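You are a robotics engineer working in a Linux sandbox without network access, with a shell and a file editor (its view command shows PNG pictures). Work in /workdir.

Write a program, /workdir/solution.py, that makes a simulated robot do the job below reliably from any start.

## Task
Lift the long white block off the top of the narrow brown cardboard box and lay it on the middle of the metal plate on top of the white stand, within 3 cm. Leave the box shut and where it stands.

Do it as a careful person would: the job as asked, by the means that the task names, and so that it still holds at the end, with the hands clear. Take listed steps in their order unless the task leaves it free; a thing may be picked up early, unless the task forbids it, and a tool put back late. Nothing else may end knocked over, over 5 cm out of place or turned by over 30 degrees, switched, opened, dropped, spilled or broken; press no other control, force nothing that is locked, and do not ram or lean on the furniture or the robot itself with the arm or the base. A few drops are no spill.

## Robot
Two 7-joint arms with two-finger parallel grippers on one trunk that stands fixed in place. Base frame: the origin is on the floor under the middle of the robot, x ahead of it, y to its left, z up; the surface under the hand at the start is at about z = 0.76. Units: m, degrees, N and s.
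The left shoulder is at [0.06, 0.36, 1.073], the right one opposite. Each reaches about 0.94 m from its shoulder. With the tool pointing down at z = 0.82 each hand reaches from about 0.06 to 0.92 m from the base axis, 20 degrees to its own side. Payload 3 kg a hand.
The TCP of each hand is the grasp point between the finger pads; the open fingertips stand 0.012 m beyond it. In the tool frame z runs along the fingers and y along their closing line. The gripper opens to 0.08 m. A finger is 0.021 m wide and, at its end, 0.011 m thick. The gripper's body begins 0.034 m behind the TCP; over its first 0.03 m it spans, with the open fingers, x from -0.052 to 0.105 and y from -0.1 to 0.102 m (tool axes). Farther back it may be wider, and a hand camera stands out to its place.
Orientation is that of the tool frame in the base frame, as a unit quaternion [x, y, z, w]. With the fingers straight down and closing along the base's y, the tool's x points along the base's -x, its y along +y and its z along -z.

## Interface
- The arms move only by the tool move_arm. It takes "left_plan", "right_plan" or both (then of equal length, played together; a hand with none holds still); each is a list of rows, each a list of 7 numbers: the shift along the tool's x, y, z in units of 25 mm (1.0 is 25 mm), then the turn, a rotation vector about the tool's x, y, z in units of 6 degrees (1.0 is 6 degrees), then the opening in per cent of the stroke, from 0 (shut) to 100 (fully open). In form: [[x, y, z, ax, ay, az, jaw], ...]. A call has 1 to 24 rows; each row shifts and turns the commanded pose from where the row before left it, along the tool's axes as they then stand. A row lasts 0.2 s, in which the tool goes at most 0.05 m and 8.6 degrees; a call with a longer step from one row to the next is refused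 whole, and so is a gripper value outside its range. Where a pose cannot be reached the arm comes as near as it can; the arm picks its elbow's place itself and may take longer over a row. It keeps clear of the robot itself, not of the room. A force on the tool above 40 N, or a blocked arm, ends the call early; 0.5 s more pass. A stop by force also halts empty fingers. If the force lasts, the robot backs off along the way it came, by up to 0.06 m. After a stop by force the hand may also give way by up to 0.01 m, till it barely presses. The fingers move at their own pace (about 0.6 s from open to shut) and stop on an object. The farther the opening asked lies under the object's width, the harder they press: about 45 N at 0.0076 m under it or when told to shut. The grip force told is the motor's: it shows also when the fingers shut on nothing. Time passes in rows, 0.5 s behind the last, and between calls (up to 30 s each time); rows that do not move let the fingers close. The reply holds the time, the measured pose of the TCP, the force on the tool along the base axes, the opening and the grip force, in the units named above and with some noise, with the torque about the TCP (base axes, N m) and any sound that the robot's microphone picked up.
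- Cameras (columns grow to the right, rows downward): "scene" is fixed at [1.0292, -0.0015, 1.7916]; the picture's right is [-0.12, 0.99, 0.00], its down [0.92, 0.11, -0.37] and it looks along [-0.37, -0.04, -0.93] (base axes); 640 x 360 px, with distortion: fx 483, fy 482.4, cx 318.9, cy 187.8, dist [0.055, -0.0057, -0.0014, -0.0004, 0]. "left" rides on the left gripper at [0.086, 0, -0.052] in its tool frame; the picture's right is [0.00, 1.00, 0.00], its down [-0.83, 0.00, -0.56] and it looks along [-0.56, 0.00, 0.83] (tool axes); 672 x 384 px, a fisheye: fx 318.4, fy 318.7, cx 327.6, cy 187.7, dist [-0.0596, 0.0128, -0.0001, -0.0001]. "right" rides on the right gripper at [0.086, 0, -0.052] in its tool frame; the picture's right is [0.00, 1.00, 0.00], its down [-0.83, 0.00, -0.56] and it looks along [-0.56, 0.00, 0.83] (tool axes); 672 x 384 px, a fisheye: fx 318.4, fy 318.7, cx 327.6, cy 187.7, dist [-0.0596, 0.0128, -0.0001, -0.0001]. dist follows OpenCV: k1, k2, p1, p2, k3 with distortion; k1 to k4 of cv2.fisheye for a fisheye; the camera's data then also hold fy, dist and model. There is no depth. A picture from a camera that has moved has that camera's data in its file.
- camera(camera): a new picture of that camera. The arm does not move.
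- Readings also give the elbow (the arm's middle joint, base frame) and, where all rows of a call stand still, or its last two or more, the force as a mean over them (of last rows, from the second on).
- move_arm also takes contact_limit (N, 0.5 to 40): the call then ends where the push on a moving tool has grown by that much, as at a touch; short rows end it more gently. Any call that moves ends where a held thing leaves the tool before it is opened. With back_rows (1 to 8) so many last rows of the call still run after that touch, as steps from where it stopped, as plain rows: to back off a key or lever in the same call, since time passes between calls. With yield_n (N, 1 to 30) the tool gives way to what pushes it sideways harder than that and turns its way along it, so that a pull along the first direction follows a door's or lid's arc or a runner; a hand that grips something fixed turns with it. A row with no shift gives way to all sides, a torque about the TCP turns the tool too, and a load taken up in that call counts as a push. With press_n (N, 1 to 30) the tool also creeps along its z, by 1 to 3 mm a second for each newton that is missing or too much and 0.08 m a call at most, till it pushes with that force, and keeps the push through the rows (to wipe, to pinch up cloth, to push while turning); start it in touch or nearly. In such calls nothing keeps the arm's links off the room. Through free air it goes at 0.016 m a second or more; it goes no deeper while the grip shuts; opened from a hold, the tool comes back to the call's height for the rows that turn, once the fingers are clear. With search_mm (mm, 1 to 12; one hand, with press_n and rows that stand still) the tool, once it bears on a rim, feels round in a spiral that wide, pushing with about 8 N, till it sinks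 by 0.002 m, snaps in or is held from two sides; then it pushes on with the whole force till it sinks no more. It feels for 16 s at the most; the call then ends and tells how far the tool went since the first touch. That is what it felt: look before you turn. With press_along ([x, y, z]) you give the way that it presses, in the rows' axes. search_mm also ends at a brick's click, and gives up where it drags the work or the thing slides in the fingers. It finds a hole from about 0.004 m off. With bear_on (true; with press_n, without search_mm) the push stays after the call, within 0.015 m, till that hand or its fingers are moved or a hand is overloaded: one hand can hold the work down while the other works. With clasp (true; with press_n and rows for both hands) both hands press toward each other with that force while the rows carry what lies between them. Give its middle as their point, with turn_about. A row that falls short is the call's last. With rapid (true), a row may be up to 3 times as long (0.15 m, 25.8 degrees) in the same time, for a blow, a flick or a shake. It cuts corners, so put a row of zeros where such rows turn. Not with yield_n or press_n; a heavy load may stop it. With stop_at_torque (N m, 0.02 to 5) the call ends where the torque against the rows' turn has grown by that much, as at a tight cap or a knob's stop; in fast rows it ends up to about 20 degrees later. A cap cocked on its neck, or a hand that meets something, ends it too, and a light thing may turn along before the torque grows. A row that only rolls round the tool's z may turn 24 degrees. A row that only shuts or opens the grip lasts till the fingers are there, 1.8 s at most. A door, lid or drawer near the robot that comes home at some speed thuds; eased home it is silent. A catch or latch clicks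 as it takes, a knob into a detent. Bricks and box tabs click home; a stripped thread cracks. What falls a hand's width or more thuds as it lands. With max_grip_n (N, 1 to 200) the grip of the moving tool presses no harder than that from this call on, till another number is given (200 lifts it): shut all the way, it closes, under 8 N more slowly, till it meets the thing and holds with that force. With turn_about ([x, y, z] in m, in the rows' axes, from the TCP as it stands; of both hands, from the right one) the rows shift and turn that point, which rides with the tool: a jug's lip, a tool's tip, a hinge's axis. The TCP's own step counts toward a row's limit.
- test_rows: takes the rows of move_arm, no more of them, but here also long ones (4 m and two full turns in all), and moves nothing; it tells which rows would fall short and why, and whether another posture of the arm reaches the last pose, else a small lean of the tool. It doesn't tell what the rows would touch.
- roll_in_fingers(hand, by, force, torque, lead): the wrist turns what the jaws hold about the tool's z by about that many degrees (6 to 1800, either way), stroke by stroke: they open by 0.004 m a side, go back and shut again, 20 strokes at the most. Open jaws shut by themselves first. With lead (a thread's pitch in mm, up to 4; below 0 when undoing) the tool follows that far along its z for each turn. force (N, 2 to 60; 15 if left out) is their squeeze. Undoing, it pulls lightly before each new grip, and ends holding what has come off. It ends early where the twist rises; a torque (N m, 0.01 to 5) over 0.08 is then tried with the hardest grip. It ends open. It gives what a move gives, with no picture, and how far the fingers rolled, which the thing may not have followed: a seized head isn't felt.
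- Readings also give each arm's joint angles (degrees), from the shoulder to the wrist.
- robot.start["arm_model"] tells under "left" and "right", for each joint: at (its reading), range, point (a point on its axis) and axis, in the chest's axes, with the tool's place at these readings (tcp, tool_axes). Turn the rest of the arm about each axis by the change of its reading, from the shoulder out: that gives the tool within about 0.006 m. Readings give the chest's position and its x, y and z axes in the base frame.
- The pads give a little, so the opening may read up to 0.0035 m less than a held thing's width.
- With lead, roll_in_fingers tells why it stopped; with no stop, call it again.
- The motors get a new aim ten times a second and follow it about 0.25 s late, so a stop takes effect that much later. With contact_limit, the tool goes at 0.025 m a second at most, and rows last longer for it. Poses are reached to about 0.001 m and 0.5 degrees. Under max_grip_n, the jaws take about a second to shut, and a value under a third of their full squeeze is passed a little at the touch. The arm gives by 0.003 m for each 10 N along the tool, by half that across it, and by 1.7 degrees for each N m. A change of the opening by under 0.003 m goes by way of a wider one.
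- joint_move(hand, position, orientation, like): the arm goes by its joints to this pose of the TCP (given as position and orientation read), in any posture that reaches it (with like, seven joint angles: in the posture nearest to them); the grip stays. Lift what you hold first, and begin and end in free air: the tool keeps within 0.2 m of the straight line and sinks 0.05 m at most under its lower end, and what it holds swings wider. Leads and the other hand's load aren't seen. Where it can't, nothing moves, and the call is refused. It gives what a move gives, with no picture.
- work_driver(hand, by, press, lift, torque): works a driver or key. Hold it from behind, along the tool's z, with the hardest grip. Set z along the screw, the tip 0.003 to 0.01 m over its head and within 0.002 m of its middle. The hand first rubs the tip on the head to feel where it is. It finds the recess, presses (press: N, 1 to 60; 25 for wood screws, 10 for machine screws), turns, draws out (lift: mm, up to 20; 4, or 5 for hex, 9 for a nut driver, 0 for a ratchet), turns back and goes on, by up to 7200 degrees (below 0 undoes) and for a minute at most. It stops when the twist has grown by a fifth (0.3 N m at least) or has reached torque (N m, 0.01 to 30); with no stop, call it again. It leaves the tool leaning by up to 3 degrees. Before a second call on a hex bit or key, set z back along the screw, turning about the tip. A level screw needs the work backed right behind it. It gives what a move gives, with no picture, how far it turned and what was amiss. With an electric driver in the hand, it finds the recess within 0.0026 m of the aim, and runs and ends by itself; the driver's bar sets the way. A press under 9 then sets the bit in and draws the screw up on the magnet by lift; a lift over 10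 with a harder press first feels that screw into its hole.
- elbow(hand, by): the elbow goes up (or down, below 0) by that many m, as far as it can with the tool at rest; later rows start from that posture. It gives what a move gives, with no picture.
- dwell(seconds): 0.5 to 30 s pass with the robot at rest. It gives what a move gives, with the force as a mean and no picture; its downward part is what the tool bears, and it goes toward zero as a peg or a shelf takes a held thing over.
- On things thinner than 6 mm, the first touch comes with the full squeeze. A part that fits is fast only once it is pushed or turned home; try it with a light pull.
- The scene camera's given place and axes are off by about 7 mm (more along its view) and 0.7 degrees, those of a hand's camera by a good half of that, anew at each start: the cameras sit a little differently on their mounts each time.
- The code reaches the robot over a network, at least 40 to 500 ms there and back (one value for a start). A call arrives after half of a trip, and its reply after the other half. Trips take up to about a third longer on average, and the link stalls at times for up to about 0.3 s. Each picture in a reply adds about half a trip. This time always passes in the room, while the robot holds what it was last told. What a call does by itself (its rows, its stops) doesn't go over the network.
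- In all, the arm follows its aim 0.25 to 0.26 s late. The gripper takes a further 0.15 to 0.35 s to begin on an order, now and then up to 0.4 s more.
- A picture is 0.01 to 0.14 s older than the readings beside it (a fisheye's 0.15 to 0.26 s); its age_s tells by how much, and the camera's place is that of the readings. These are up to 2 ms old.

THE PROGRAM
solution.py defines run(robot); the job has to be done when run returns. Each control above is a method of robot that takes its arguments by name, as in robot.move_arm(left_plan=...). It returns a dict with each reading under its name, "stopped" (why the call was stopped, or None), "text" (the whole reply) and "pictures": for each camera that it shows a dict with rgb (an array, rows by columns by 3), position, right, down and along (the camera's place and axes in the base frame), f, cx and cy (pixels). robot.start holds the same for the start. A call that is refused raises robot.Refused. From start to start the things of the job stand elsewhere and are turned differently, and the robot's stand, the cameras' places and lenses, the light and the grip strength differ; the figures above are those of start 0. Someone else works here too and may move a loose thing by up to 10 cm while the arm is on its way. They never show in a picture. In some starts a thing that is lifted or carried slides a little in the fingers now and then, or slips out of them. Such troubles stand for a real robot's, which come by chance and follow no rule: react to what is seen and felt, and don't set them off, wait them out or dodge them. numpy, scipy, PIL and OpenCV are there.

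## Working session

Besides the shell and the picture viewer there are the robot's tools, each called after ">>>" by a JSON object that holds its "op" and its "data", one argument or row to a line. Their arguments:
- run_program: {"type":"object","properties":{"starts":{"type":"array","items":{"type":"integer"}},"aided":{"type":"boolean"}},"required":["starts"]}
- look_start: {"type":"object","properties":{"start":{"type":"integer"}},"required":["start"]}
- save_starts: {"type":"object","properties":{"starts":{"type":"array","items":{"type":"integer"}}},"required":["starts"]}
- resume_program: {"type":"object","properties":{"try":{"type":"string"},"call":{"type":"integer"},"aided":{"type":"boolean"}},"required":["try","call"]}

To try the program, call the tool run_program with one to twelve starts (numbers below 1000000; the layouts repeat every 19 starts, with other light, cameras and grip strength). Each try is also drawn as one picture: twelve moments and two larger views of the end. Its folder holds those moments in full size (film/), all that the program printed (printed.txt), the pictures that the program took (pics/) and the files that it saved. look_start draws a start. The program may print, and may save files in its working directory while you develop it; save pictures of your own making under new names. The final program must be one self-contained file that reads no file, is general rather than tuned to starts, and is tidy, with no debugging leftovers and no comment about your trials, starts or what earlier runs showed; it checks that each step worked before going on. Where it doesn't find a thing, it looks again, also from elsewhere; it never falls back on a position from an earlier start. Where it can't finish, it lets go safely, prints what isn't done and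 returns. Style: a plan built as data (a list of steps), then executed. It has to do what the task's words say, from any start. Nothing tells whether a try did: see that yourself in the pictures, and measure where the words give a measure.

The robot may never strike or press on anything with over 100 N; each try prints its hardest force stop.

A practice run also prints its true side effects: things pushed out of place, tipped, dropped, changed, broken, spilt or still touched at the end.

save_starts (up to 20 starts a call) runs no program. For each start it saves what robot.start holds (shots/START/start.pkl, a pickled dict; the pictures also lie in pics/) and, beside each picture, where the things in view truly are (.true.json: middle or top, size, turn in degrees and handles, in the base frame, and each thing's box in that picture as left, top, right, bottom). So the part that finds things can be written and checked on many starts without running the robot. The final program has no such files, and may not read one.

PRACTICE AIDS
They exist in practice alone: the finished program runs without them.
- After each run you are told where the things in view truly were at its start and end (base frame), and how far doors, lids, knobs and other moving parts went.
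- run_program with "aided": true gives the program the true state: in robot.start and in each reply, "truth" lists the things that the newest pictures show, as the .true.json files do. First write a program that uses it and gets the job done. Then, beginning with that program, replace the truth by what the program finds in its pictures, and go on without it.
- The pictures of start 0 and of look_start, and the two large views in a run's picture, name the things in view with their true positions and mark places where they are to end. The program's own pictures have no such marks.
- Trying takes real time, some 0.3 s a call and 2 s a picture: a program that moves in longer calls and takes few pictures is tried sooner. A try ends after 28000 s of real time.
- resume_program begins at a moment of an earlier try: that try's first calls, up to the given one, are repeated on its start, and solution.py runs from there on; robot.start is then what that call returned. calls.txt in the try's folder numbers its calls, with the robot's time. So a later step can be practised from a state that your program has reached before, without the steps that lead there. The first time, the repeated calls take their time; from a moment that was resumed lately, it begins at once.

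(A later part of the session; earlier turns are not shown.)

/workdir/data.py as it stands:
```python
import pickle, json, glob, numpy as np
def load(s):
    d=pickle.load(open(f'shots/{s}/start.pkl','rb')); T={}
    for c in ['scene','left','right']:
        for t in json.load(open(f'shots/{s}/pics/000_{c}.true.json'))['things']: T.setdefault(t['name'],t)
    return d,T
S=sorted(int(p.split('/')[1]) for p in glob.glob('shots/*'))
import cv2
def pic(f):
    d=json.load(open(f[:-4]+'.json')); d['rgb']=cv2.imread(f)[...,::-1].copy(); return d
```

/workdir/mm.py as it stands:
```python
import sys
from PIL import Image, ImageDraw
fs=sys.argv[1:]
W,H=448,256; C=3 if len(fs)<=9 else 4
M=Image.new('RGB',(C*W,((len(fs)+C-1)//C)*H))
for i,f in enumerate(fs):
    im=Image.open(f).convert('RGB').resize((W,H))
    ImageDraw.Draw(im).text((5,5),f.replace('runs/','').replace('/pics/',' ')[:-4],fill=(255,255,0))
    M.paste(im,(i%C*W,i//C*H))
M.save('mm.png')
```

>>> {"op": "run_program", "data": {
  "starts": [30,13,32,11,19,34,16,18],
  "aided": true
}}

```text
start 30: the program ran to its end; ended at 145 s after 80 calls; force stops 0; side effects: none; picture: runs/040_start30/film.png
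truly, at the start (base frame, m): white block middle [0.634, 0.188, 0.883]; mounting plate top [0.9, 0.01, 0.928], turned -90.0 degrees; cardboard box lid middle [0.661, 0.205, 0.874], turned to -0.0 degrees (shut 0.0, open 150.0); yellow sticky flag middle [0.574, -0.268, 0.76], turned 138.0 degrees; yellow sticky flag middle [0.599, -0.019, 0.779], turned 178.0 degrees; cardboard box middle [0.657, 0.205, 0.816], turned -93.0 degrees; small screwdriver middle [0.613, -0.344, 0.767], turned -53.0 degrees; yellow sticky flag middle [0.535, -0.002, 0.777], turned 85.0 degrees; black board middle [0.634, -0.026, 0.768], turned -92.0 degrees; flat usb plug middle [0.516, 0.506, 0.764], turned -5.0 degrees; usb lead middle [0.666, 0.354, 0.764]; driver bit middle [0.679, -0.348, 0.763], turned -88.0 degrees
truly, at the end (base frame, m): white block middle [0.896, 0.013, 0.936]; mounting plate top [0.9, 0.01, 0.928], turned -90.0 degrees; yellow sticky flag middle [0.574, -0.268, 0.76], turned 138.0 degrees; small screwdriver middle [0.613, -0.344, 0.767], turned -53.0 degrees; yellow jar lid middle [0.761, -0.444, 0.844], turned -90.0 degrees; driver bit middle [0.679, -0.348, 0.763], turned -88.0 degrees; sticky note pad middle [0.66, -0.389, 0.769], turned -70.0 degrees; yellow sticky flag middle [0.599, -0.019, 0.779], turned 178.0 degrees; yellow pencil middle [0.714, -0.376, 0.764], turned -92.0 degrees; yellow sticky flag middle [0.535, -0.002, 0.777], turned 85.0 degrees; black board middle [0.634, -0.027, 0.768], turned -92.0 degrees; flat usb plug middle [0.516, 0.506, 0.764], turned -5.0 degrees
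truly, parts that move: cardboard box lid turns from 0 (shut) to 150 (open) degrees: -0 at the start, -0 to -0 on the way, -0 at the end; self test button slides from 0 (shut) to 2 (open) mm: -0 at the start, -0 to -0 on the way, -0 at the end; home button slides from 0 (shut) to 2 (open) mm: -0 at the start, -0 to -0 on the way, -0 at the end; clear button slides from 0 (shut) to 2 (open) mm: -0 at the start, -0 to -0 on the way, -0 at the end; control box power switch turns from -9 (shut) to 9 (open) degrees: 9 at the start, 9 to 9 on the way, 9 at the end
Could not carry the block: test release C0.4.
The block lies 0.2 cm from the plate's middle.
Done.

start 13: the program ran to its end; ended at 241 s after 101 calls; force stops 0; side effects: none; picture: runs/040_start13/film.png
truly, at the start (base frame, m): white block middle [0.649, 0.174, 0.883]; mounting plate top [0.9, -0.04, 0.928], turned -90.0 degrees; cardboard box lid middle [0.661, 0.155, 0.874], turned to -0.0 degrees (shut 0.0, open 150.0); yellow sticky flag middle [0.599, -0.069, 0.779], turned 178.0 degrees; yellow sticky flag middle [0.535, -0.052, 0.777], turned 85.0 degrees; black board middle [0.634, -0.077, 0.768], turned -92.0 degrees; flat usb plug middle [0.516, 0.456, 0.764], turned -5.0 degrees; cardboard box middle [0.657, 0.155, 0.816], turned -93.0 degrees; yellow sticky flag middle [0.574, -0.318, 0.76], turned 138.0 degrees; usb lead middle [0.666, 0.304, 0.764]; data plug middle [0.612, 0.455, 0.764], turned 30.0 degrees; small screwdriver middle [0.613, -0.394, 0.767], turned -53.0 degrees
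truly, at the end (base frame, m): white block middle [0.893, -0.04, 0.936]; mounting plate top [0.9, -0.04, 0.928], turned -90.0 degrees; yellow sticky flag middle [0.574, -0.318, 0.76], turned 138.0 degrees; yellow sticky flag middle [0.599, -0.069, 0.779], turned 178.0 degrees; small screwdriver middle [0.613, -0.394, 0.767], turned -53.0 degrees; yellow sticky flag middle [0.535, -0.052, 0.777], turned 85.0 degrees; black board middle [0.634, -0.077, 0.768], turned -92.0 degrees; driver bit middle [0.679, -0.399, 0.763], turned -88.0 degrees; yellow jar lid middle [0.761, -0.494, 0.844], turned -90.0 degrees; sticky note pad middle [0.66, -0.439, 0.769], turned -70.0 degrees; flat usb plug middle [0.516, 0.456, 0.764], turned -5.0 degrees
truly, parts that move: cardboard box lid turns from 0 (shut) to 150 (open) degrees: -0 at the start, -0 to -0 on the way, -0 at the end; self test button slides from 0 (shut) to 2 (open) mm: -0 at the start, -0 to -0 on the way, -0 at the end; home button slides from 0 (shut) to 2 (open) mm: -0 at the start, -0 to -0 on the way, -0 at the end; clear button slides from 0 (shut) to 2 (open) mm: -0 at the start, -0 to -0 on the way, -0 at the end; control box power switch turns from -9 (shut) to 9 (open) degrees: 9 at the start, 9 to 9 on the way, 9 at the end; jog button slides from 0 (shut) to 3 (open) mm: -0 at the start, -0 to -0 on the way, -0 at the end; red stop knob slides from 0 (shut) to 7 (open) mm: 0 at the start, 0 to 0 on the way, 0 at the end
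Could not carry the block: test release L12.
Could not lay the block on the plate: this arm has only brought it back to the box.
The block lies 0.3 cm from the plate's middle.
Done.

start 32: the program ran to its end; ended at 667 s after 421 calls; force stops 0; side effects: none; picture: runs/040_start32/film.png
truly, at the start (base frame, m): white block middle [0.649, 0.174, 0.883]; mounting plate top [0.9, -0.04, 0.928], turned -90.0 degrees; cardboard box lid middle [0.661, 0.155, 0.874], turned to -0.0 degrees (shut 0.0, open 150.0); yellow sticky flag middle [0.599, -0.069, 0.779], turned 178.0 degrees; black board middle [0.634, -0.077, 0.768], turned -92.0 degrees; cardboard box middle [0.657, 0.155, 0.816], turned -93.0 degrees; yellow sticky flag middle [0.535, -0.052, 0.777], turned 85.0 degrees; usb lead middle [0.666, 0.304, 0.764]; data plug middle [0.612, 0.455, 0.764], turned 30.0 degrees; flat usb plug middle [0.516, 0.456, 0.764], turned -5.0 degrees; yellow sticky flag middle [0.574, -0.318, 0.76], turned 138.0 degrees; data lead middle [0.767, 0.242, 0.766]; white stand middle [0.958, -0.045, 0.844], turned -90.0 degrees; small screwdriver middle [0.613, -0.394, 0.767], turned -53.0 degrees; control box middle [0.88, -0.048, 0.798], turned -90.0 degrees
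truly, at the end (base frame, m): white block middle [0.567, 0.296, 0.771]; mounting plate top [0.9, -0.04, 0.928], turned -90.0 degrees; cardboard box lid middle [0.661, 0.155, 0.874], turned to -0.0 degrees (shut 0.0, open 150.0); cardboard box middle [0.657, 0.155, 0.816], turned -93.0 degrees; usb lead middle [0.649, 0.307, 0.764]; data lead middle [0.767, 0.242, 0.766]; data plug middle [0.612, 0.455, 0.764], turned 30.0 degrees; flat usb plug middle [0.516, 0.459, 0.764], turned -17.0 degrees; eraser middle [0.5, -0.52, 0.766], turned -110.0 degrees
truly, parts that move: cardboard box lid turns from 0 (shut) to 150 (open) degrees: -0 at the start, -0 to -0 on the way, -0 at the end; self test button slides from 0 (shut) to 2 (open) mm: -0 at the start, -0 to -0 on the way, -0 at the end; home button slides from 0 (shut) to 2 (open) mm: -0 at the start, -0 to -0 on the way, -0 at the end; clear button slides from 0 (shut) to 2 (open) mm: -0 at the start, -0 to -0 on the way, -0 at the end; control box power switch turns from -9 (shut) to 9 (open) degrees: 9 at the start, 9 to 9 on the way, 9 at the end; jog button slides from 0 (shut) to 3 (open) mm: -0 at the start, -0 to -0 on the way, -0 at the end; red stop knob slides from 0 (shut) to 7 (open) mm: 0 at the start, 0 to 0 on the way, 0 at the end
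Could not carry the block: test release L5.
Could not reach the block: the fingers found nothing for the block to lie on.
Could not reach the block: the fingers found nothing for the block to lie on.
Could not reach the block: the fingers found nothing for the block to lie on.
Could not reach the block: the fingers found nothing for the block to lie on.
Could not reach the block: the fingers found nothing for the block to lie on.
Could not reach the block: the fingers found nothing for the block to lie on.
Could not reach the block: the fingers found nothing for the block to lie on.
Could not reach the block: the fingers found nothing for the block to lie on.
Could not reach the block: the fingers found nothing for the block to lie on.
Could not reach the block: the fingers found nothing for the block to lie on.
Could not reach the block: the fingers found nothing for the block to lie on.
Could not reach the block: the fingers found nothing for the block to lie on.
Could not reach the block: the fingers found nothing for the block to lie on.
Could not reach the block: the fingers found nothing for the block to lie on.
Could not reach the block: the fingers found nothing for the block to lie on.
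Could not reach the block: the fingers found nothing for the block to lie on.
Not done: reach the block, grip the block, lift the block, carry the block, lay the block on the plate, check where it lies, withdraw.

start 11: the program ran to its end; ended at 127 s after 61 calls; force stops 0; side effects: none; picture: runs/040_start11/film.png
truly, at the start (base frame, m): white block middle [0.634, 0.188, 0.883]; mounting plate top [0.9, 0.01, 0.928], turned -90.0 degrees; cardboard box lid middle [0.661, 0.205, 0.874], turned to -0.0 degrees (shut 0.0, open 150.0); cardboard box middle [0.657, 0.205, 0.816], turned -93.0 degrees; yellow sticky flag middle [0.574, -0.268, 0.76], turned 138.0 degrees; flat usb plug middle [0.516, 0.506, 0.764], turned -5.0 degrees; yellow sticky flag middle [0.535, -0.002, 0.777], turned 85.0 degrees; yellow sticky flag middle [0.599, -0.019, 0.779], turned 178.0 degrees; usb lead middle [0.666, 0.354, 0.764]
truly, at the end (base frame, m): white block middle [0.894, 0.007, 0.936]; mounting plate top [0.9, 0.01, 0.928], turned -90.0 degrees; cardboard box lid middle [0.661, 0.205, 0.874], turned to -0.0 degrees (shut 0.0, open 150.0); cardboard box middle [0.657, 0.205, 0.816], turned -93.0 degrees; usb lead middle [0.666, 0.354, 0.764]; data lead middle [0.767, 0.293, 0.766]; eraser middle [0.5, -0.47, 0.766], turned -110.0 degrees; yellow sticky flag middle [0.535, -0.002, 0.777], turned 85.0 degrees
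truly, parts that move: cardboard box lid turns from 0 (shut) to 150 (open) degrees: -0 at the start, -0 to -0 on the way, -0 at the end; self test button slides from 0 (shut) to 2 (open) mm: -0 at the start, -0 to -0 on the way, -0 at the end; home button slides from 0 (shut) to 2 (open) mm: -0 at the start, -0 to -0 on the way, -0 at the end; clear button slides from 0 (shut) to 2 (open) mm: -0 at the start, -0 to -0 on the way, -0 at the end; control box power switch turns from -9 (shut) to 9 (open) degrees: 9 at the start, 9 to 9 on the way, 9 at the end; jog button slides from 0 (shut) to 3 (open) mm: -0 at the start, -0 to -0 on the way, -0 at the end; red stop knob slides from 0 (shut) to 7 (open) mm: 0 at the start, 0 to 0 on the way, 0 at the end; index disc turns from 0 (shut) to 360 (open) degrees: 130 at the start, 130 to 130 on the way, 130 at the end
Could not carry the block: test release L5.
The block lies 0.1 cm from the plate's middle.
Done.

start 19: the program ran to its end; ended at 1089 s after 328 calls; force stops 0; side effects: white block was dropped, not set down; picture: runs/040_start19/film.png
truly, at the start (base frame, m): white block middle [0.705, 0.092, 0.883]; mounting plate top [0.9, -0.09, 0.928], turned -90.0 degrees; cardboard box lid middle [0.661, 0.105, 0.874], turned to -0.0 degrees (shut 0.0, open 150.0); cardboard box middle [0.657, 0.105, 0.816], turned -93.0 degrees; usb lead middle [0.666, 0.254, 0.764]; data lead middle [0.767, 0.193, 0.766]; data plug middle [0.612, 0.406, 0.764], turned 30.0 degrees; flat usb plug middle [0.516, 0.406, 0.764], turned -5.0 degrees; yellow sticky flag middle [0.574, -0.368, 0.76], turned 138.0 degrees; yellow sticky flag middle [0.599, -0.119, 0.779], turned 178.0 degrees; yellow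 sticky flag middle [0.535, -0.102, 0.777], turned 85.0 degrees; red stop knob middle [0.742, 0.52, 0.819], slid to 0.0 (shut 0.0, open 0.007); pendant lead middle [0.915, 0.219, 0.766]; jog button middle [0.68, 0.52, 0.803], slid to -0.0 (shut 0.0, open 0.003); square usb plug middle [0.924, 0.228, 0.766], turned -114.0 degrees; black board middle [0.634, -0.126, 0.768], turned -92.0 degrees
truly, at the end (base frame, m): white block middle [0.786, 0.082, 0.78]; mounting plate top [0.9, -0.09, 0.928], turned -90.0 degrees; yellow sticky flag middle [0.599, -0.119, 0.779], turned 178.0 degrees; yellow sticky flag middle [0.535, -0.102, 0.777], turned 85.0 degrees; black board middle [0.634, -0.126, 0.768], turned -92.0 degrees; yellow sticky flag middle [0.574, -0.368, 0.76], turned 138.0 degrees; small screwdriver middle [0.613, -0.444, 0.767], turned -53.0 degrees; control box power switch middle [0.802, -0.136, 0.796], turned to 9.0 degrees (shut -9.0, open 9.0); clear button middle [0.802, -0.112, 0.796], slid to -0.0 (shut 0.0, open 0.002); flat usb plug middle [0.516, 0.406, 0.764], turned -5.0 degrees
truly, parts that move: cardboard box lid turns from 0 (shut) to 150 (open) degrees: -0 at the start, -0 to -0 on the way, -0 at the end; red stop knob slides from 0 (shut) to 7 (open) mm: 0 at the start, 0 to 0 on the way, 0 at the end; jog button slides from 0 (shut) to 3 (open) mm: -0 at the start, -0 to -0 on the way, -0 at the end; control box power switch turns from -9 (shut) to 9 (open) degrees: 9 at the start, 9 to 9 on the way, 9 at the end; self test button slides from 0 (shut) to 2 (open) mm: -0 at the start, -0 to -0 on the way, -0 at the end; home button slides from 0 (shut) to 2 (open) mm: -0 at the start, -0 to -0 on the way, -0 at the end; clear button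 slides from 0 (shut) to 2 (open) mm: -0 at the start, -0 to -0 on the way, -0 at the end
Could not carry the block: test release C0.35.
Could not make room to grip it: not even the fingertips can get at the block.
Could not make room to grip it: not even the fingertips can get at the block.
Could not make room to grip it: not even the fingertips can get at the block.
Could not make room to grip it: not even the fingertips can get at the block.
Could not make room to grip it: not even the fingertips can get at the block.
Could not make room to grip it: not even the fingertips can get at the block.
Could not make room to grip it: not even the fingertips can get at the block.
Could not make room to grip it: not even the fingertips can get at the block.
Could not make room to grip it: not even the fingertips can get at the block.
Could not make room to grip it: not even the fingertips can get at the block.
Could not make room to grip it: not even the fingertips can get at the block.
Could not make room to grip it: not even the fingertips can get at the block.
Could not make room to grip it: not even the fingertips can get at the block.
Could not make room to grip it: not even the fingertips can get at the block.
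Could not make room to grip it: not even the fingertips can get at the block.
Could not make room to grip it: not even the fingertips can get at the block.
Not done: make room to grip it, get over the block, reach the block, grip the block, lift the block, carry the block, lay the block on the plate, check where it lies, withdraw.

start 34: the program ran to its end; ended at 554 s after 283 calls; force stops 0; side effects: white block was dropped, not set down; picture: runs/040_start34/film.png
truly, at the start (base frame, m): white block middle [0.717, 0.059, 0.883]; mounting plate top [0.95, -0.14, 0.928], turned -90.0 degrees; cardboard box lid middle [0.711, 0.054, 0.874], turned to -0.0 degrees (shut 0.0, open 150.0); cardboard box middle [0.707, 0.055, 0.816], turned -93.0 degrees; flat usb plug middle [0.566, 0.356, 0.764], turned -5.0 degrees; yellow sticky flag middle [0.649, -0.169, 0.779], turned 178.0 degrees; usb lead middle [0.716, 0.204, 0.764]; yellow sticky flag middle [0.585, -0.152, 0.777], turned 85.0 degrees; data plug middle [0.662, 0.355, 0.764], turned 30.0 degrees; black board middle [0.684, -0.177, 0.768], turned -92.0 degrees; yellow sticky flag middle [0.624, -0.418, 0.76], turned 138.0 degrees; data lead middle [0.817, 0.142, 0.766]; jog button middle [0.73, 0.47, 0.803], slid to -0.0 (shut 0.0, open 0.003)
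truly, at the end (base frame, m): white block middle [0.789, 0.0, 0.785]; mounting plate top [0.95, -0.14, 0.928], turned -90.0 degrees; yellow sticky flag middle [0.585, -0.152, 0.777], turned 85.0 degrees; yellow sticky flag middle [0.649, -0.169, 0.779], turned 178.0 degrees; black board middle [0.684, -0.177, 0.768], turned -92.0 degrees; cardboard box lid middle [0.711, 0.054, 0.874], turned to -0.0 degrees (shut 0.0, open 150.0); yellow sticky flag middle [0.624, -0.418, 0.76], turned 138.0 degrees
truly, parts that move: cardboard box lid turns from 0 (shut) to 150 (open) degrees: -0 at the start, -0 to -0 on the way, -0 at the end; jog button slides from 0 (shut) to 3 (open) mm: -0 at the start, -0 to -0 on the way, -0 at the end; home button slides from 0 (shut) to 2 (open) mm: -0 at the start, -0 to -0 on the way, -0 at the end; clear button slides from 0 (shut) to 2 (open) mm: -0 at the start, -0 to -0 on the way, -0 at the end; control box power switch turns from -9 (shut) to 9 (open) degrees: 9 at the start, 9 to 9 on the way, 9 at the end; self test button slides from 0 (shut) to 2 (open) mm: -0 at the start, -0 to -0 on the way, -0 at the end
Could not carry the block: test release C0.3.
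Could not make room to grip it: not even the fingertips can get at the block.
Could not make room to grip it: not even the fingertips can get at the block.
Could not make room to grip it: not even the fingertips can get at the block.
Could not make room to grip it: not even the fingertips can get at the block.
Could not make room to grip it: not even the fingertips can get at the block.
Could not make room to grip it: not even the fingertips can get at the block.
Could not make room to grip it: not even the fingertips can get at the block.
Could not make room to grip it: not even the fingertips can get at the block.
Could not make room to grip it: not even the fingertips can get at the block.
Could not make room to grip it: not even the fingertips can get at the block.
Could not make room to grip it: not even the fingertips can get at the block.
Could not make room to grip it: not even the fingertips can get at the block.
Could not make room to grip it: not even the fingertips can get at the block.
Could not make room to grip it: not even the fingertips can get at the block.
Could not make room to grip it: not even the fingertips can get at the block.
Could not make room to grip it: not even the fingertips can get at the block.
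Not done: make room to grip it, get over the block, reach the block, grip the block, lift the block, carry the block, lay the block on the plate, check where it lies, withdraw.

start 16: the program ran to its end; ended at 163 s after 60 calls; force stops 0; side effects: none; picture: runs/040_start16/film.png
truly, at the start (base frame, m): white block middle [0.712, 0.093, 0.883]; mounting plate top [0.9, -0.09, 0.928], turned -90.0 degrees; cardboard box lid middle [0.661, 0.105, 0.874], turned to -0.0 degrees (shut 0.0, open 150.0); cardboard box middle [0.657, 0.105, 0.816], turned -93.0 degrees; usb lead middle [0.666, 0.254, 0.764]; data lead middle [0.767, 0.192, 0.766]; yellow sticky flag middle [0.599, -0.119, 0.779], turned 178.0 degrees; data plug middle [0.612, 0.405, 0.764], turned 30.0 degrees; black board middle [0.634, -0.127, 0.768], turned -92.0 degrees; flat usb plug middle [0.516, 0.406, 0.764], turned -5.0 degrees; yellow sticky flag middle [0.535, -0.102, 0.777], turned 85.0 degrees; yellow sticky flag middle [0.574, -0.368, 0.76], turned 138.0 degrees
truly, at the end (base frame, m): white block middle [0.898, -0.094, 0.936]; mounting plate top [0.9, -0.09, 0.928], turned -90.0 degrees; yellow sticky flag middle [0.599, -0.119, 0.779], turned 178.0 degrees; yellow sticky flag middle [0.535, -0.102, 0.777], turned 85.0 degrees; black board middle [0.634, -0.127, 0.768], turned -92.0 degrees; yellow sticky flag middle [0.574, -0.368, 0.76], turned 138.0 degrees; small screwdriver middle [0.613, -0.444, 0.767], turned -53.0 degrees; control box power switch middle [0.802, -0.137, 0.796], turned to 9.0 degrees (shut -9.0, open 9.0); flat usb plug middle [0.516, 0.406, 0.764], turned -5.0 degrees; clear button middle [0.802, -0.112, 0.796],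 slid to -0.0 (shut 0.0, open 0.002)
truly, parts that move: cardboard box lid turns from 0 (shut) to 150 (open) degrees: -0 at the start, -0 to -0 on the way, -0 at the end; control box power switch turns from -9 (shut) to 9 (open) degrees: 9 at the start, 9 to 9 on the way, 9 at the end; self test button slides from 0 (shut) to 2 (open) mm: -0 at the start, -0 to -0 on the way, -0 at the end; home button slides from 0 (shut) to 2 (open) mm: -0 at the start, -0 to -0 on the way, -0 at the end; clear button slides from 0 (shut) to 2 (open) mm: -0 at the start, -0 to -0 on the way, -0 at the end
Could not carry the block: test release C0.5.
The block lies 0.4 cm from the plate's middle.
Done.

start 18: the program ran to its end; ended at 112 s after 57 calls; force stops 0; side effects: none; picture: runs/040_start18/film.png
truly, at the start (base frame, m): white block middle [0.692, 0.066, 0.883]; mounting plate top [0.9, -0.14, 0.928], turned -90.0 degrees; cardboard box lid middle [0.661, 0.055, 0.874], turned to -0.0 degrees (shut 0.0, open 150.0); yellow sticky flag middle [0.599, -0.169, 0.779], turned 178.0 degrees; yellow sticky flag middle [0.535, -0.152, 0.777], turned 85.0 degrees; black board middle [0.634, -0.176, 0.768], turned -92.0 degrees; flat usb plug middle [0.516, 0.356, 0.764], turned -5.0 degrees; cardboard box middle [0.657, 0.055, 0.816], turned -93.0 degrees; usb lead middle [0.666, 0.204, 0.764]; yellow sticky flag middle [0.574, -0.418, 0.76], turned 138.0 degrees; data plug middle [0.612, 0.356, 0.764], turned 30.0 degrees; small screwdriver middle [0.613, -0.494, 0.767], turned -53.0 degrees; jog button middle [0.68, 0.47, 0.803], slid to -0.0 (shut 0.0, open 0.003)
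truly, at the end (base frame, m): white block middle [0.895, -0.138, 0.936]; mounting plate top [0.9, -0.14, 0.928], turned -90.0 degrees; yellow sticky flag middle [0.599, -0.169, 0.779], turned 178.0 degrees; yellow sticky flag middle [0.535, -0.152, 0.777], turned 85.0 degrees; black board middle [0.634, -0.176, 0.768], turned -92.0 degrees; cardboard box lid middle [0.661, 0.055, 0.874], turned to -0.0 degrees (shut 0.0, open 150.0); yellow sticky flag middle [0.574, -0.418, 0.76], turned 138.0 degrees; control box power switch middle [0.802, -0.186, 0.796], turned to 9.0 degrees (shut -9.0, open 9.0); clear button middle [0.802, -0.162, 0.796], slid to -0.0 (shut 0.0, open 0.002); home button middle [0.802, -0.14, 0.797], slid to -0.0 (shut 0.0, open 0.002); self test button middle [0.802, -0.116, 0.798], slid to -0.0 (shut 0.0, open 0.002)
truly, parts that move: cardboard box lid turns from 0 (shut) to 150 (open) degrees: -0 at the start, -0 to -0 on the way, -0 at the end; jog button slides from 0 (shut) to 3 (open) mm: -0 at the start, -0 to -0 on the way, -0 at the end; control box power switch turns from -9 (shut) to 9 (open) degrees: 9 at the start, 9 to 9 on the way, 9 at the end; self test button slides from 0 (shut) to 2 (open) mm: -0 at the start, -0 to -0 on the way, -0 at the end; home button slides from 0 (shut) to 2 (open) mm: -0 at the start, -0 to -0 on the way, -0 at the end; clear button slides from 0 (shut) to 2 (open) mm: -0 at the start, -0 to -0 on the way, -0 at the end
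Could not carry the block: test release C0.7.
The block lies 0.1 cm from the plate's middle.
Done.
```

```bash
cd /workdir; awk '/INJECT/{f=1} f' runs/040_start32/log.txt | grep -v "camera {" | cut -c1-215 | awk '/^make room/{f=1} f' | head -48
```

```text
make room to grip it
   mv 72.2 l [0.5604, 0.2395, 1.149] 0.0799 0.1  [([0.652, 0.258, 0.773], 0.785)]
   mv 77.7 l [0.5602, 0.2403, 1.1491] 0.0799 0.0  [([0.652, 0.258, 0.773], 0.785)]
   mv 81.8 l [0.5602, 0.2401, 1.1488] 0.0799 0.0  [([0.652, 0.258, 0.773], 0.785)]
   mv 86.8 l [0.5602, 0.24, 1.1488] 0.0002 0.1  [([0.652, 0.258, 0.773], 0.785)]
   mv 89.2 l [0.6303, 0.2605, 1.006] 0.0002 0.2  [([0.652, 0.258, 0.773], 0.785)]
   mv 97.0 l [0.6289, 0.2603, 0.8288] 0.0002 0.1  [([0.652, 0.258, 0.773], 0.785)]
   mv 101.7 l [0.6291, 0.2604, 0.7945] 0.0002 0.1 stopped in row 20 (left hand): the force on the tool changed by as much as  [([0.652, 0.258, 0.772], 0.784)]
   mv 106.5 l [0.5385, 0.3017, 0.7941] 0.0002 0.1  [([0.566, 0.296, 0.77], 0.781)]
   mv 108.5 l [0.5369, 0.3017, 1.0052] 0.0002 0.0  [([0.567, 0.296, 0.771], 0.782)]
   mv 110.0 l [0.5366, 0.3017, 1.0056] 0.0543 0.1  [([0.567, 0.296, 0.771], 0.782)]
   mv 112.5 l [0.5616, 0.24, 1.1503] 0.0543 0.1  [([0.567, 0.296, 0.771], 0.782)]
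   mv 118.0 l [0.5606, 0.2396, 1.1493] 0.0543 0.1  [([0.567, 0.296, 0.771], 0.782)]
   mv 121.8 l [0.5609, 0.24, 1.1494] 0.0543 0.1  [([0.567, 0.296, 0.771], 0.782)]
   mv 124.5 l [0.5189, 0.3039, 1.0165] 0.0543 0.1  [([0.567, 0.296, 0.771], 0.782)]
   mv 126.8 l [0.6009, 0.1891, 1.1178] 0.0543 0.0  [([0.567, 0.296, 0.771], 0.782)]
  -> Seen(middle=array([0.5642, 0.2903, 0.7859]), heading=165.2093505859375, size=(0.117, 0.026936462057994763), score=15) Seen(middle=array([0.652 , 0.1496, 0.8756]), heading=-3.0, size=(0.196, 0.071), score=0.6189
get over the block
   mv 130.3 l [0.5372, 0.2972, 1.0048] 0.0543 0.1  [([0.567, 0.296, 0.771], 0.782)]
   mv 137.7 l [0.5364, 0.2965, 0.8406] 0.0543 0.1  [([0.567, 0.296, 0.771], 0.782)]
  -> Seen(middle=array([0.5642, 0.2922, 0.7826]), heading=165.21903228759766, size=(0.117, 0.024310658087045436), score=16) Seen(middle=array([0.652 , 0.1496, 0.8756]), heading=-3.0, size=(0.196, 0.071), score=0.618
reach the block
   mv 139.2 l [0.554, 0.2954, 0.8404] 0.0543 0.2  [([0.567, 0.296, 0.771], 0.782)]
   mv 144.7 l [0.5527, 0.2959, 0.7948] 0.0543 0.1  [([0.567, 0.296, 0.771], 0.782)]
   mv 147.3 l [0.5541, 0.2971, 0.7803] 0.0543 0.0  [([0.567, 0.296, 0.771], 0.782)]
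  !! Setback('the fingers found nothing for the block to lie on')
find the block
   test left hand would fall short: row 2 (row 2: the arm can't take that pose from this posture; short by 0.043 m and 1.0 degrees; another posture of the arm reaches the last pose)
   test left hand would fall short: row 1, 2, 3, 4 (row 1: joint 1, 7 at its end (1 is at the shoulder); short by 0.058 m and 1.0 degrees; another posture of the arm reaches the last pose)
   test left hand would fall short: row 1, 2, 3, 4 (row 1: joint 1, 7 at its end (1 is at the shoulder); short by 0.09 m and 4.0 degrees; another posture of the arm reaches the last pose)
   mv 151.4 l [0.554, 0.2957, 1.0065] 0.0543 0.1  [([0.567, 0.296, 0.771], 0.782)]
   mv 153.0 l [0.5999, 0.1896, 1.0839] 0.0543 0.0  [([0.567, 0.296, 0.771], 0.782)]
  -> Seen(middle=array([0.5649, 0.2835, 0.7882]), heading=165.28307342529297, size=(0.117, 0.032981955810165775), score=10) Seen(middle=array([0.652 , 0.1496, 0.8756]), heading=-3.0, size=(0.196, 0.071), score=0.618
measure the block
   mv 155.3 l [0.5145, 0.2898, 1.0141] 0.0543 0.0  [([0.567, 0.296, 0.771], 0.782)]
   mv 158.5 l [0.6002, 0.1907, 1.1201] 0.0543 0.1  [([0.567, 0.296, 0.771], 0.782)]
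  -> Seen(middle=array([0.5637, 0.2907, 0.7852]), heading=165.19762420654297, size=(0.117, 0.0264153849227029), score=15) Seen(middle=array([0.652 , 0.1496, 0.8756]), heading=-3.0, size=(0.196, 0.071), score=0.62074
choose a hand for it
  -> Seen(middle=array([0.5637, 0.2907, 0.7852]), heading=165.19762420654297, size=(0.117, 0.0264153849227029), score=15) Seen(middle=array([0.652 , 0.1496, 0.8756]), heading=-3.0, size=(0.196, 0.071), score=0.62074
make room to grip it
  -> Seen(middle=array([0.5637, 0.2907, 0.7852]), heading=165.19762420654297, size=(0.117, 0.0264153849227029), score=15) Seen(middle=array([0.652 , 0.1496, 0.8756]), heading=-3.0, size=(0.196, 0.071), score=0.62074
get over the block
   mv 162.8 l [0.5378, 0.2971, 1.0059] 0.0543 0.1  [([0.567, 0.296, 0.771], 0.782)]
   mv 170.3 l [0.5356, 0.2976, 0.8404] 0.0543 0.0  [([0.567, 0.296, 0.771], 0.782)]
  -> Seen(middle=array([0.5635, 0.2909, 0.7823]), heading=165.2688980102539, size=(0.117, 0.027222449659941386), score=15) Seen(middle=array([0.652 , 0.1496, 0.8756]), heading=-3.0, size=(0.196, 0.071), score=0.6207
reach the block
   mv 172.0 l [0.552, 0.2944, 0.8394] 0.0543 0.1  [([0.567, 0.296, 0.771], 0.782)]
   mv 178.3 l [0.5527, 0.294, 0.7915] 0.0543 0.0  [([0.567, 0.296, 0.771], 0.782)]
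```

```bash
cd /workdir; for s in 19 34; do awk '/INJECT/{f=1} f' runs/040_start$s/log.txt | cut -c1-260 | grep -E "^  ->|test" | head -4; done; python3 mm.py $(ls runs/040_start19/pics/*_[rl]*.png | sed -n '7,9p') $(ls runs/040_start34/pics/*_[rl]*.png | sed -n '7,9p') $(ls runs/040_start32/pics/*_left.png | sed -n '4,6p')
```

```text
  -> Seen(middle=array([0.7829, 0.0788, 0.7948]), heading=75.0, size=(0.117, 0.024), score=0.5812642574310303) 
  -> Seen(middle=array([0.7848, 0.0828, 0.7948]), heading=75.0, size=(0.117, 0.024), score=0.508048415184021) Seen(middle=array([0.656 , 0.1073, 0.8788]), heading=-3.0, size=(0.196, 0.071), score=0.618796706199646)
  -> Seen(middle=array([0.7848, 0.0828, 0.7948]), heading=75.0, size=(0.117, 0.024), score=0.508048415184021) Seen(middle=array([0.656 , 0.1073, 0.8788]), heading=-3.0, size=(0.196, 0.071), score=0.618796706199646)
  -> Seen(middle=array([0.7848, 0.0828, 0.7948]), heading=75.0, size=(0.117, 0.024), score=0.508048415184021) Seen(middle=array([0.656 , 0.1073, 0.8788]), heading=-3.0, size=(0.196, 0.071), score=0.618796706199646)
  -> Seen(middle=array([0.7898, 0.0036, 0.8089]), heading=1.7975578308105469, size=(0.117, 0.02490449491254069), score=11) 
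  -> Seen(middle=array([0.7903, 0.0028, 0.8048]), heading=1.8381072282791138, size=(0.117, 0.024542766836828312), score=12) Seen(middle=array([0.7068, 0.0613, 0.8852]), heading=-3.0, size=(0.196, 0.071), score=0.5925741195678711)
  -> Seen(middle=array([0.7903, 0.0028, 0.8048]), heading=1.8381072282791138, size=(0.117, 0.024542766836828312), score=12) Seen(middle=array([0.7068, 0.0613, 0.8852]), heading=-3.0, size=(0.196, 0.071), score=0.5925741195678711)
  -> Seen(middle=array([0.7903, 0.0028, 0.8048]), heading=1.8381072282791138, size=(0.117, 0.024542766836828312), score=12) Seen(middle=array([0.7068, 0.0613, 0.8852]), heading=-3.0, size=(0.196, 0.071), score=0.5925741195678711)
```

View /workdir/mm.png

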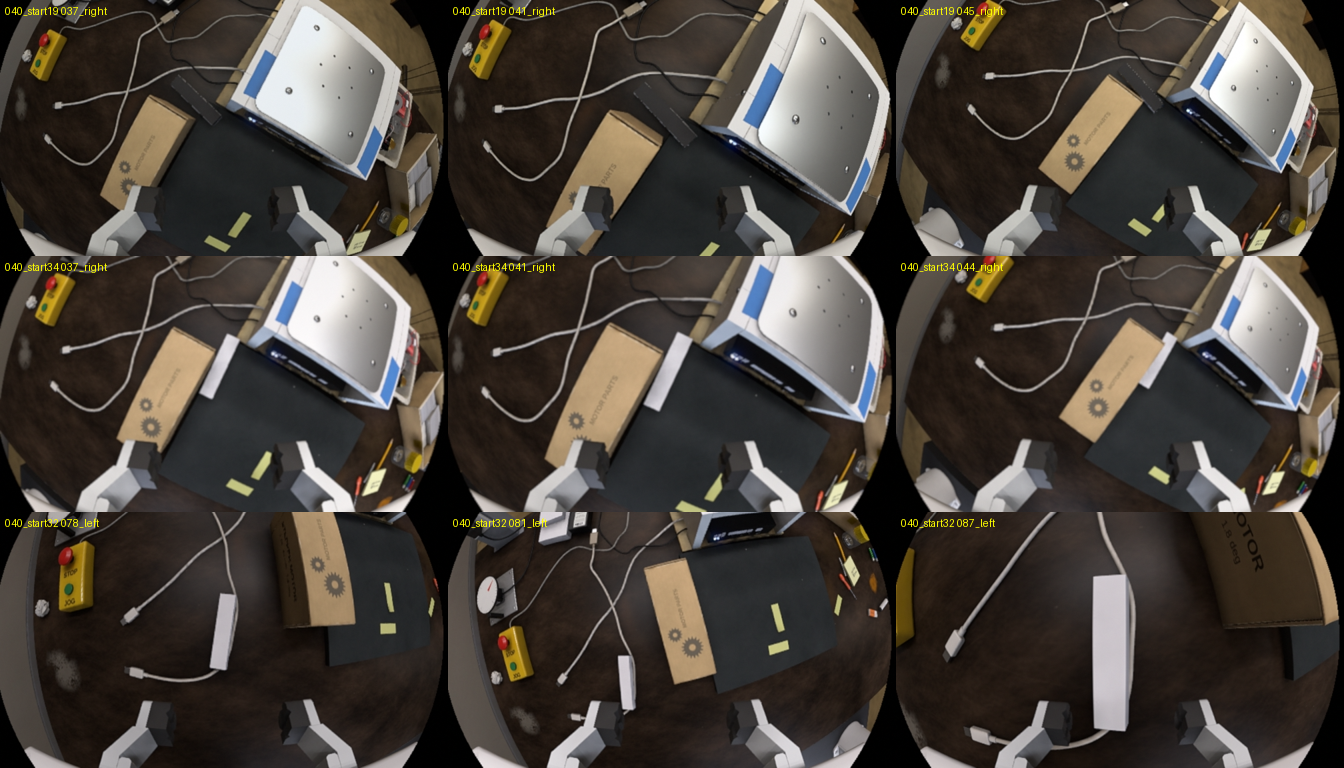

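```bash
cd /workdir; grep -h "Could not" runs/*/printed.txt | grep -v "test release" | sed 's/; the commanded.*//' | sed 's/[0-9]\.[0-9] cm/X cm/' | sort | uniq -c | sort -rn | head -40; grep -lE "Could not (carry|lay) the block[a-z ]*: (stopped|the block slipped)" runs/*/printed.txt; python3 t23.py | head -1; ls runs | wc -l
```

```text
     63 Could not make room to grip it: not even the fingertips can get at the block.
     19 Could not lift the block: stopped in row 5 (right hand): the held thing left the tool
     18 Could not reach the block: the fingers found nothing for the block to lie on.
     17 Could not get over the block: the hand can't get at the block where it lies.
     16 Could not measure the block: the block isn't where it seemed to be.
     16 Could not find the block: the block isn't seen.
      9 Could not lay the block on the plate: this arm has only brought it back to the box.
      9 Could not grip the block: the fingers shut on no block.
      7 Could not reach the block: the hand can't get at the block where it lies.
      4 Could not make room to grip it: the fingertips did not land on the block.
      4 Could not lift the block: the block has shifted in the fingers.
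      4 Could not get over the block: the block isn't there any more.
      4 Could not find the block: the hand fell short of its aim.
      3 Could not make room to grip it: the block isn't where it seemed to be.
      2 Could not make room to grip it: stopped in row 14 (right hand): the force on the tool changed by as much as was asked
      2 Could not get over the block: the hand fell short of its aim.
      2 Could not find the block: the hand did not get high enough.
      2 Could not carry the block: stopped in row 1 (right hand): the held thing left the tool
      1 Could not reach the block: stopped in row 20 (right hand): the force on the tool passed its limit at 40 N (the readings are from after the stop)
      1 Could not make room to grip it: the hand fell short of its aim.
      1 Could not make room to grip it: stopped in row 9 (left hand): the force on the tool changed by as much as was asked
      1 Could not make room to grip it: stopped in row 16 (right hand): the force on the tool changed by as much as was asked
      1 Could not make room to grip it: stopped in row 11 (left hand): the force on the tool changed by as much as was asked
      1 Could not lift the block: the block slipped out.
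      1 Could not lift the block: stopped in row 9 (right hand): the held thing left the tool
      1 Could not lift the block: stopped in row 8 (left hand): the held thing left the tool
      1 Could not lift the block: stopped in row 4 (right hand): the held thing left the tool
      1 Could not check where it lies: the block lies X cm off the plate's middle.
      1 Could not check where it lies: the block isn't seen on the plate.
      1 Could not carry the block: stopped in row 9 (right hand): the held thing left the tool
runs/023_start1002/printed.txt
runs/024_start1013/printed.txt
runs/026_start2005/printed.txt
960 [0.56770833 0.57604167 0.70625    0.86041667 0.89791667]
189
```

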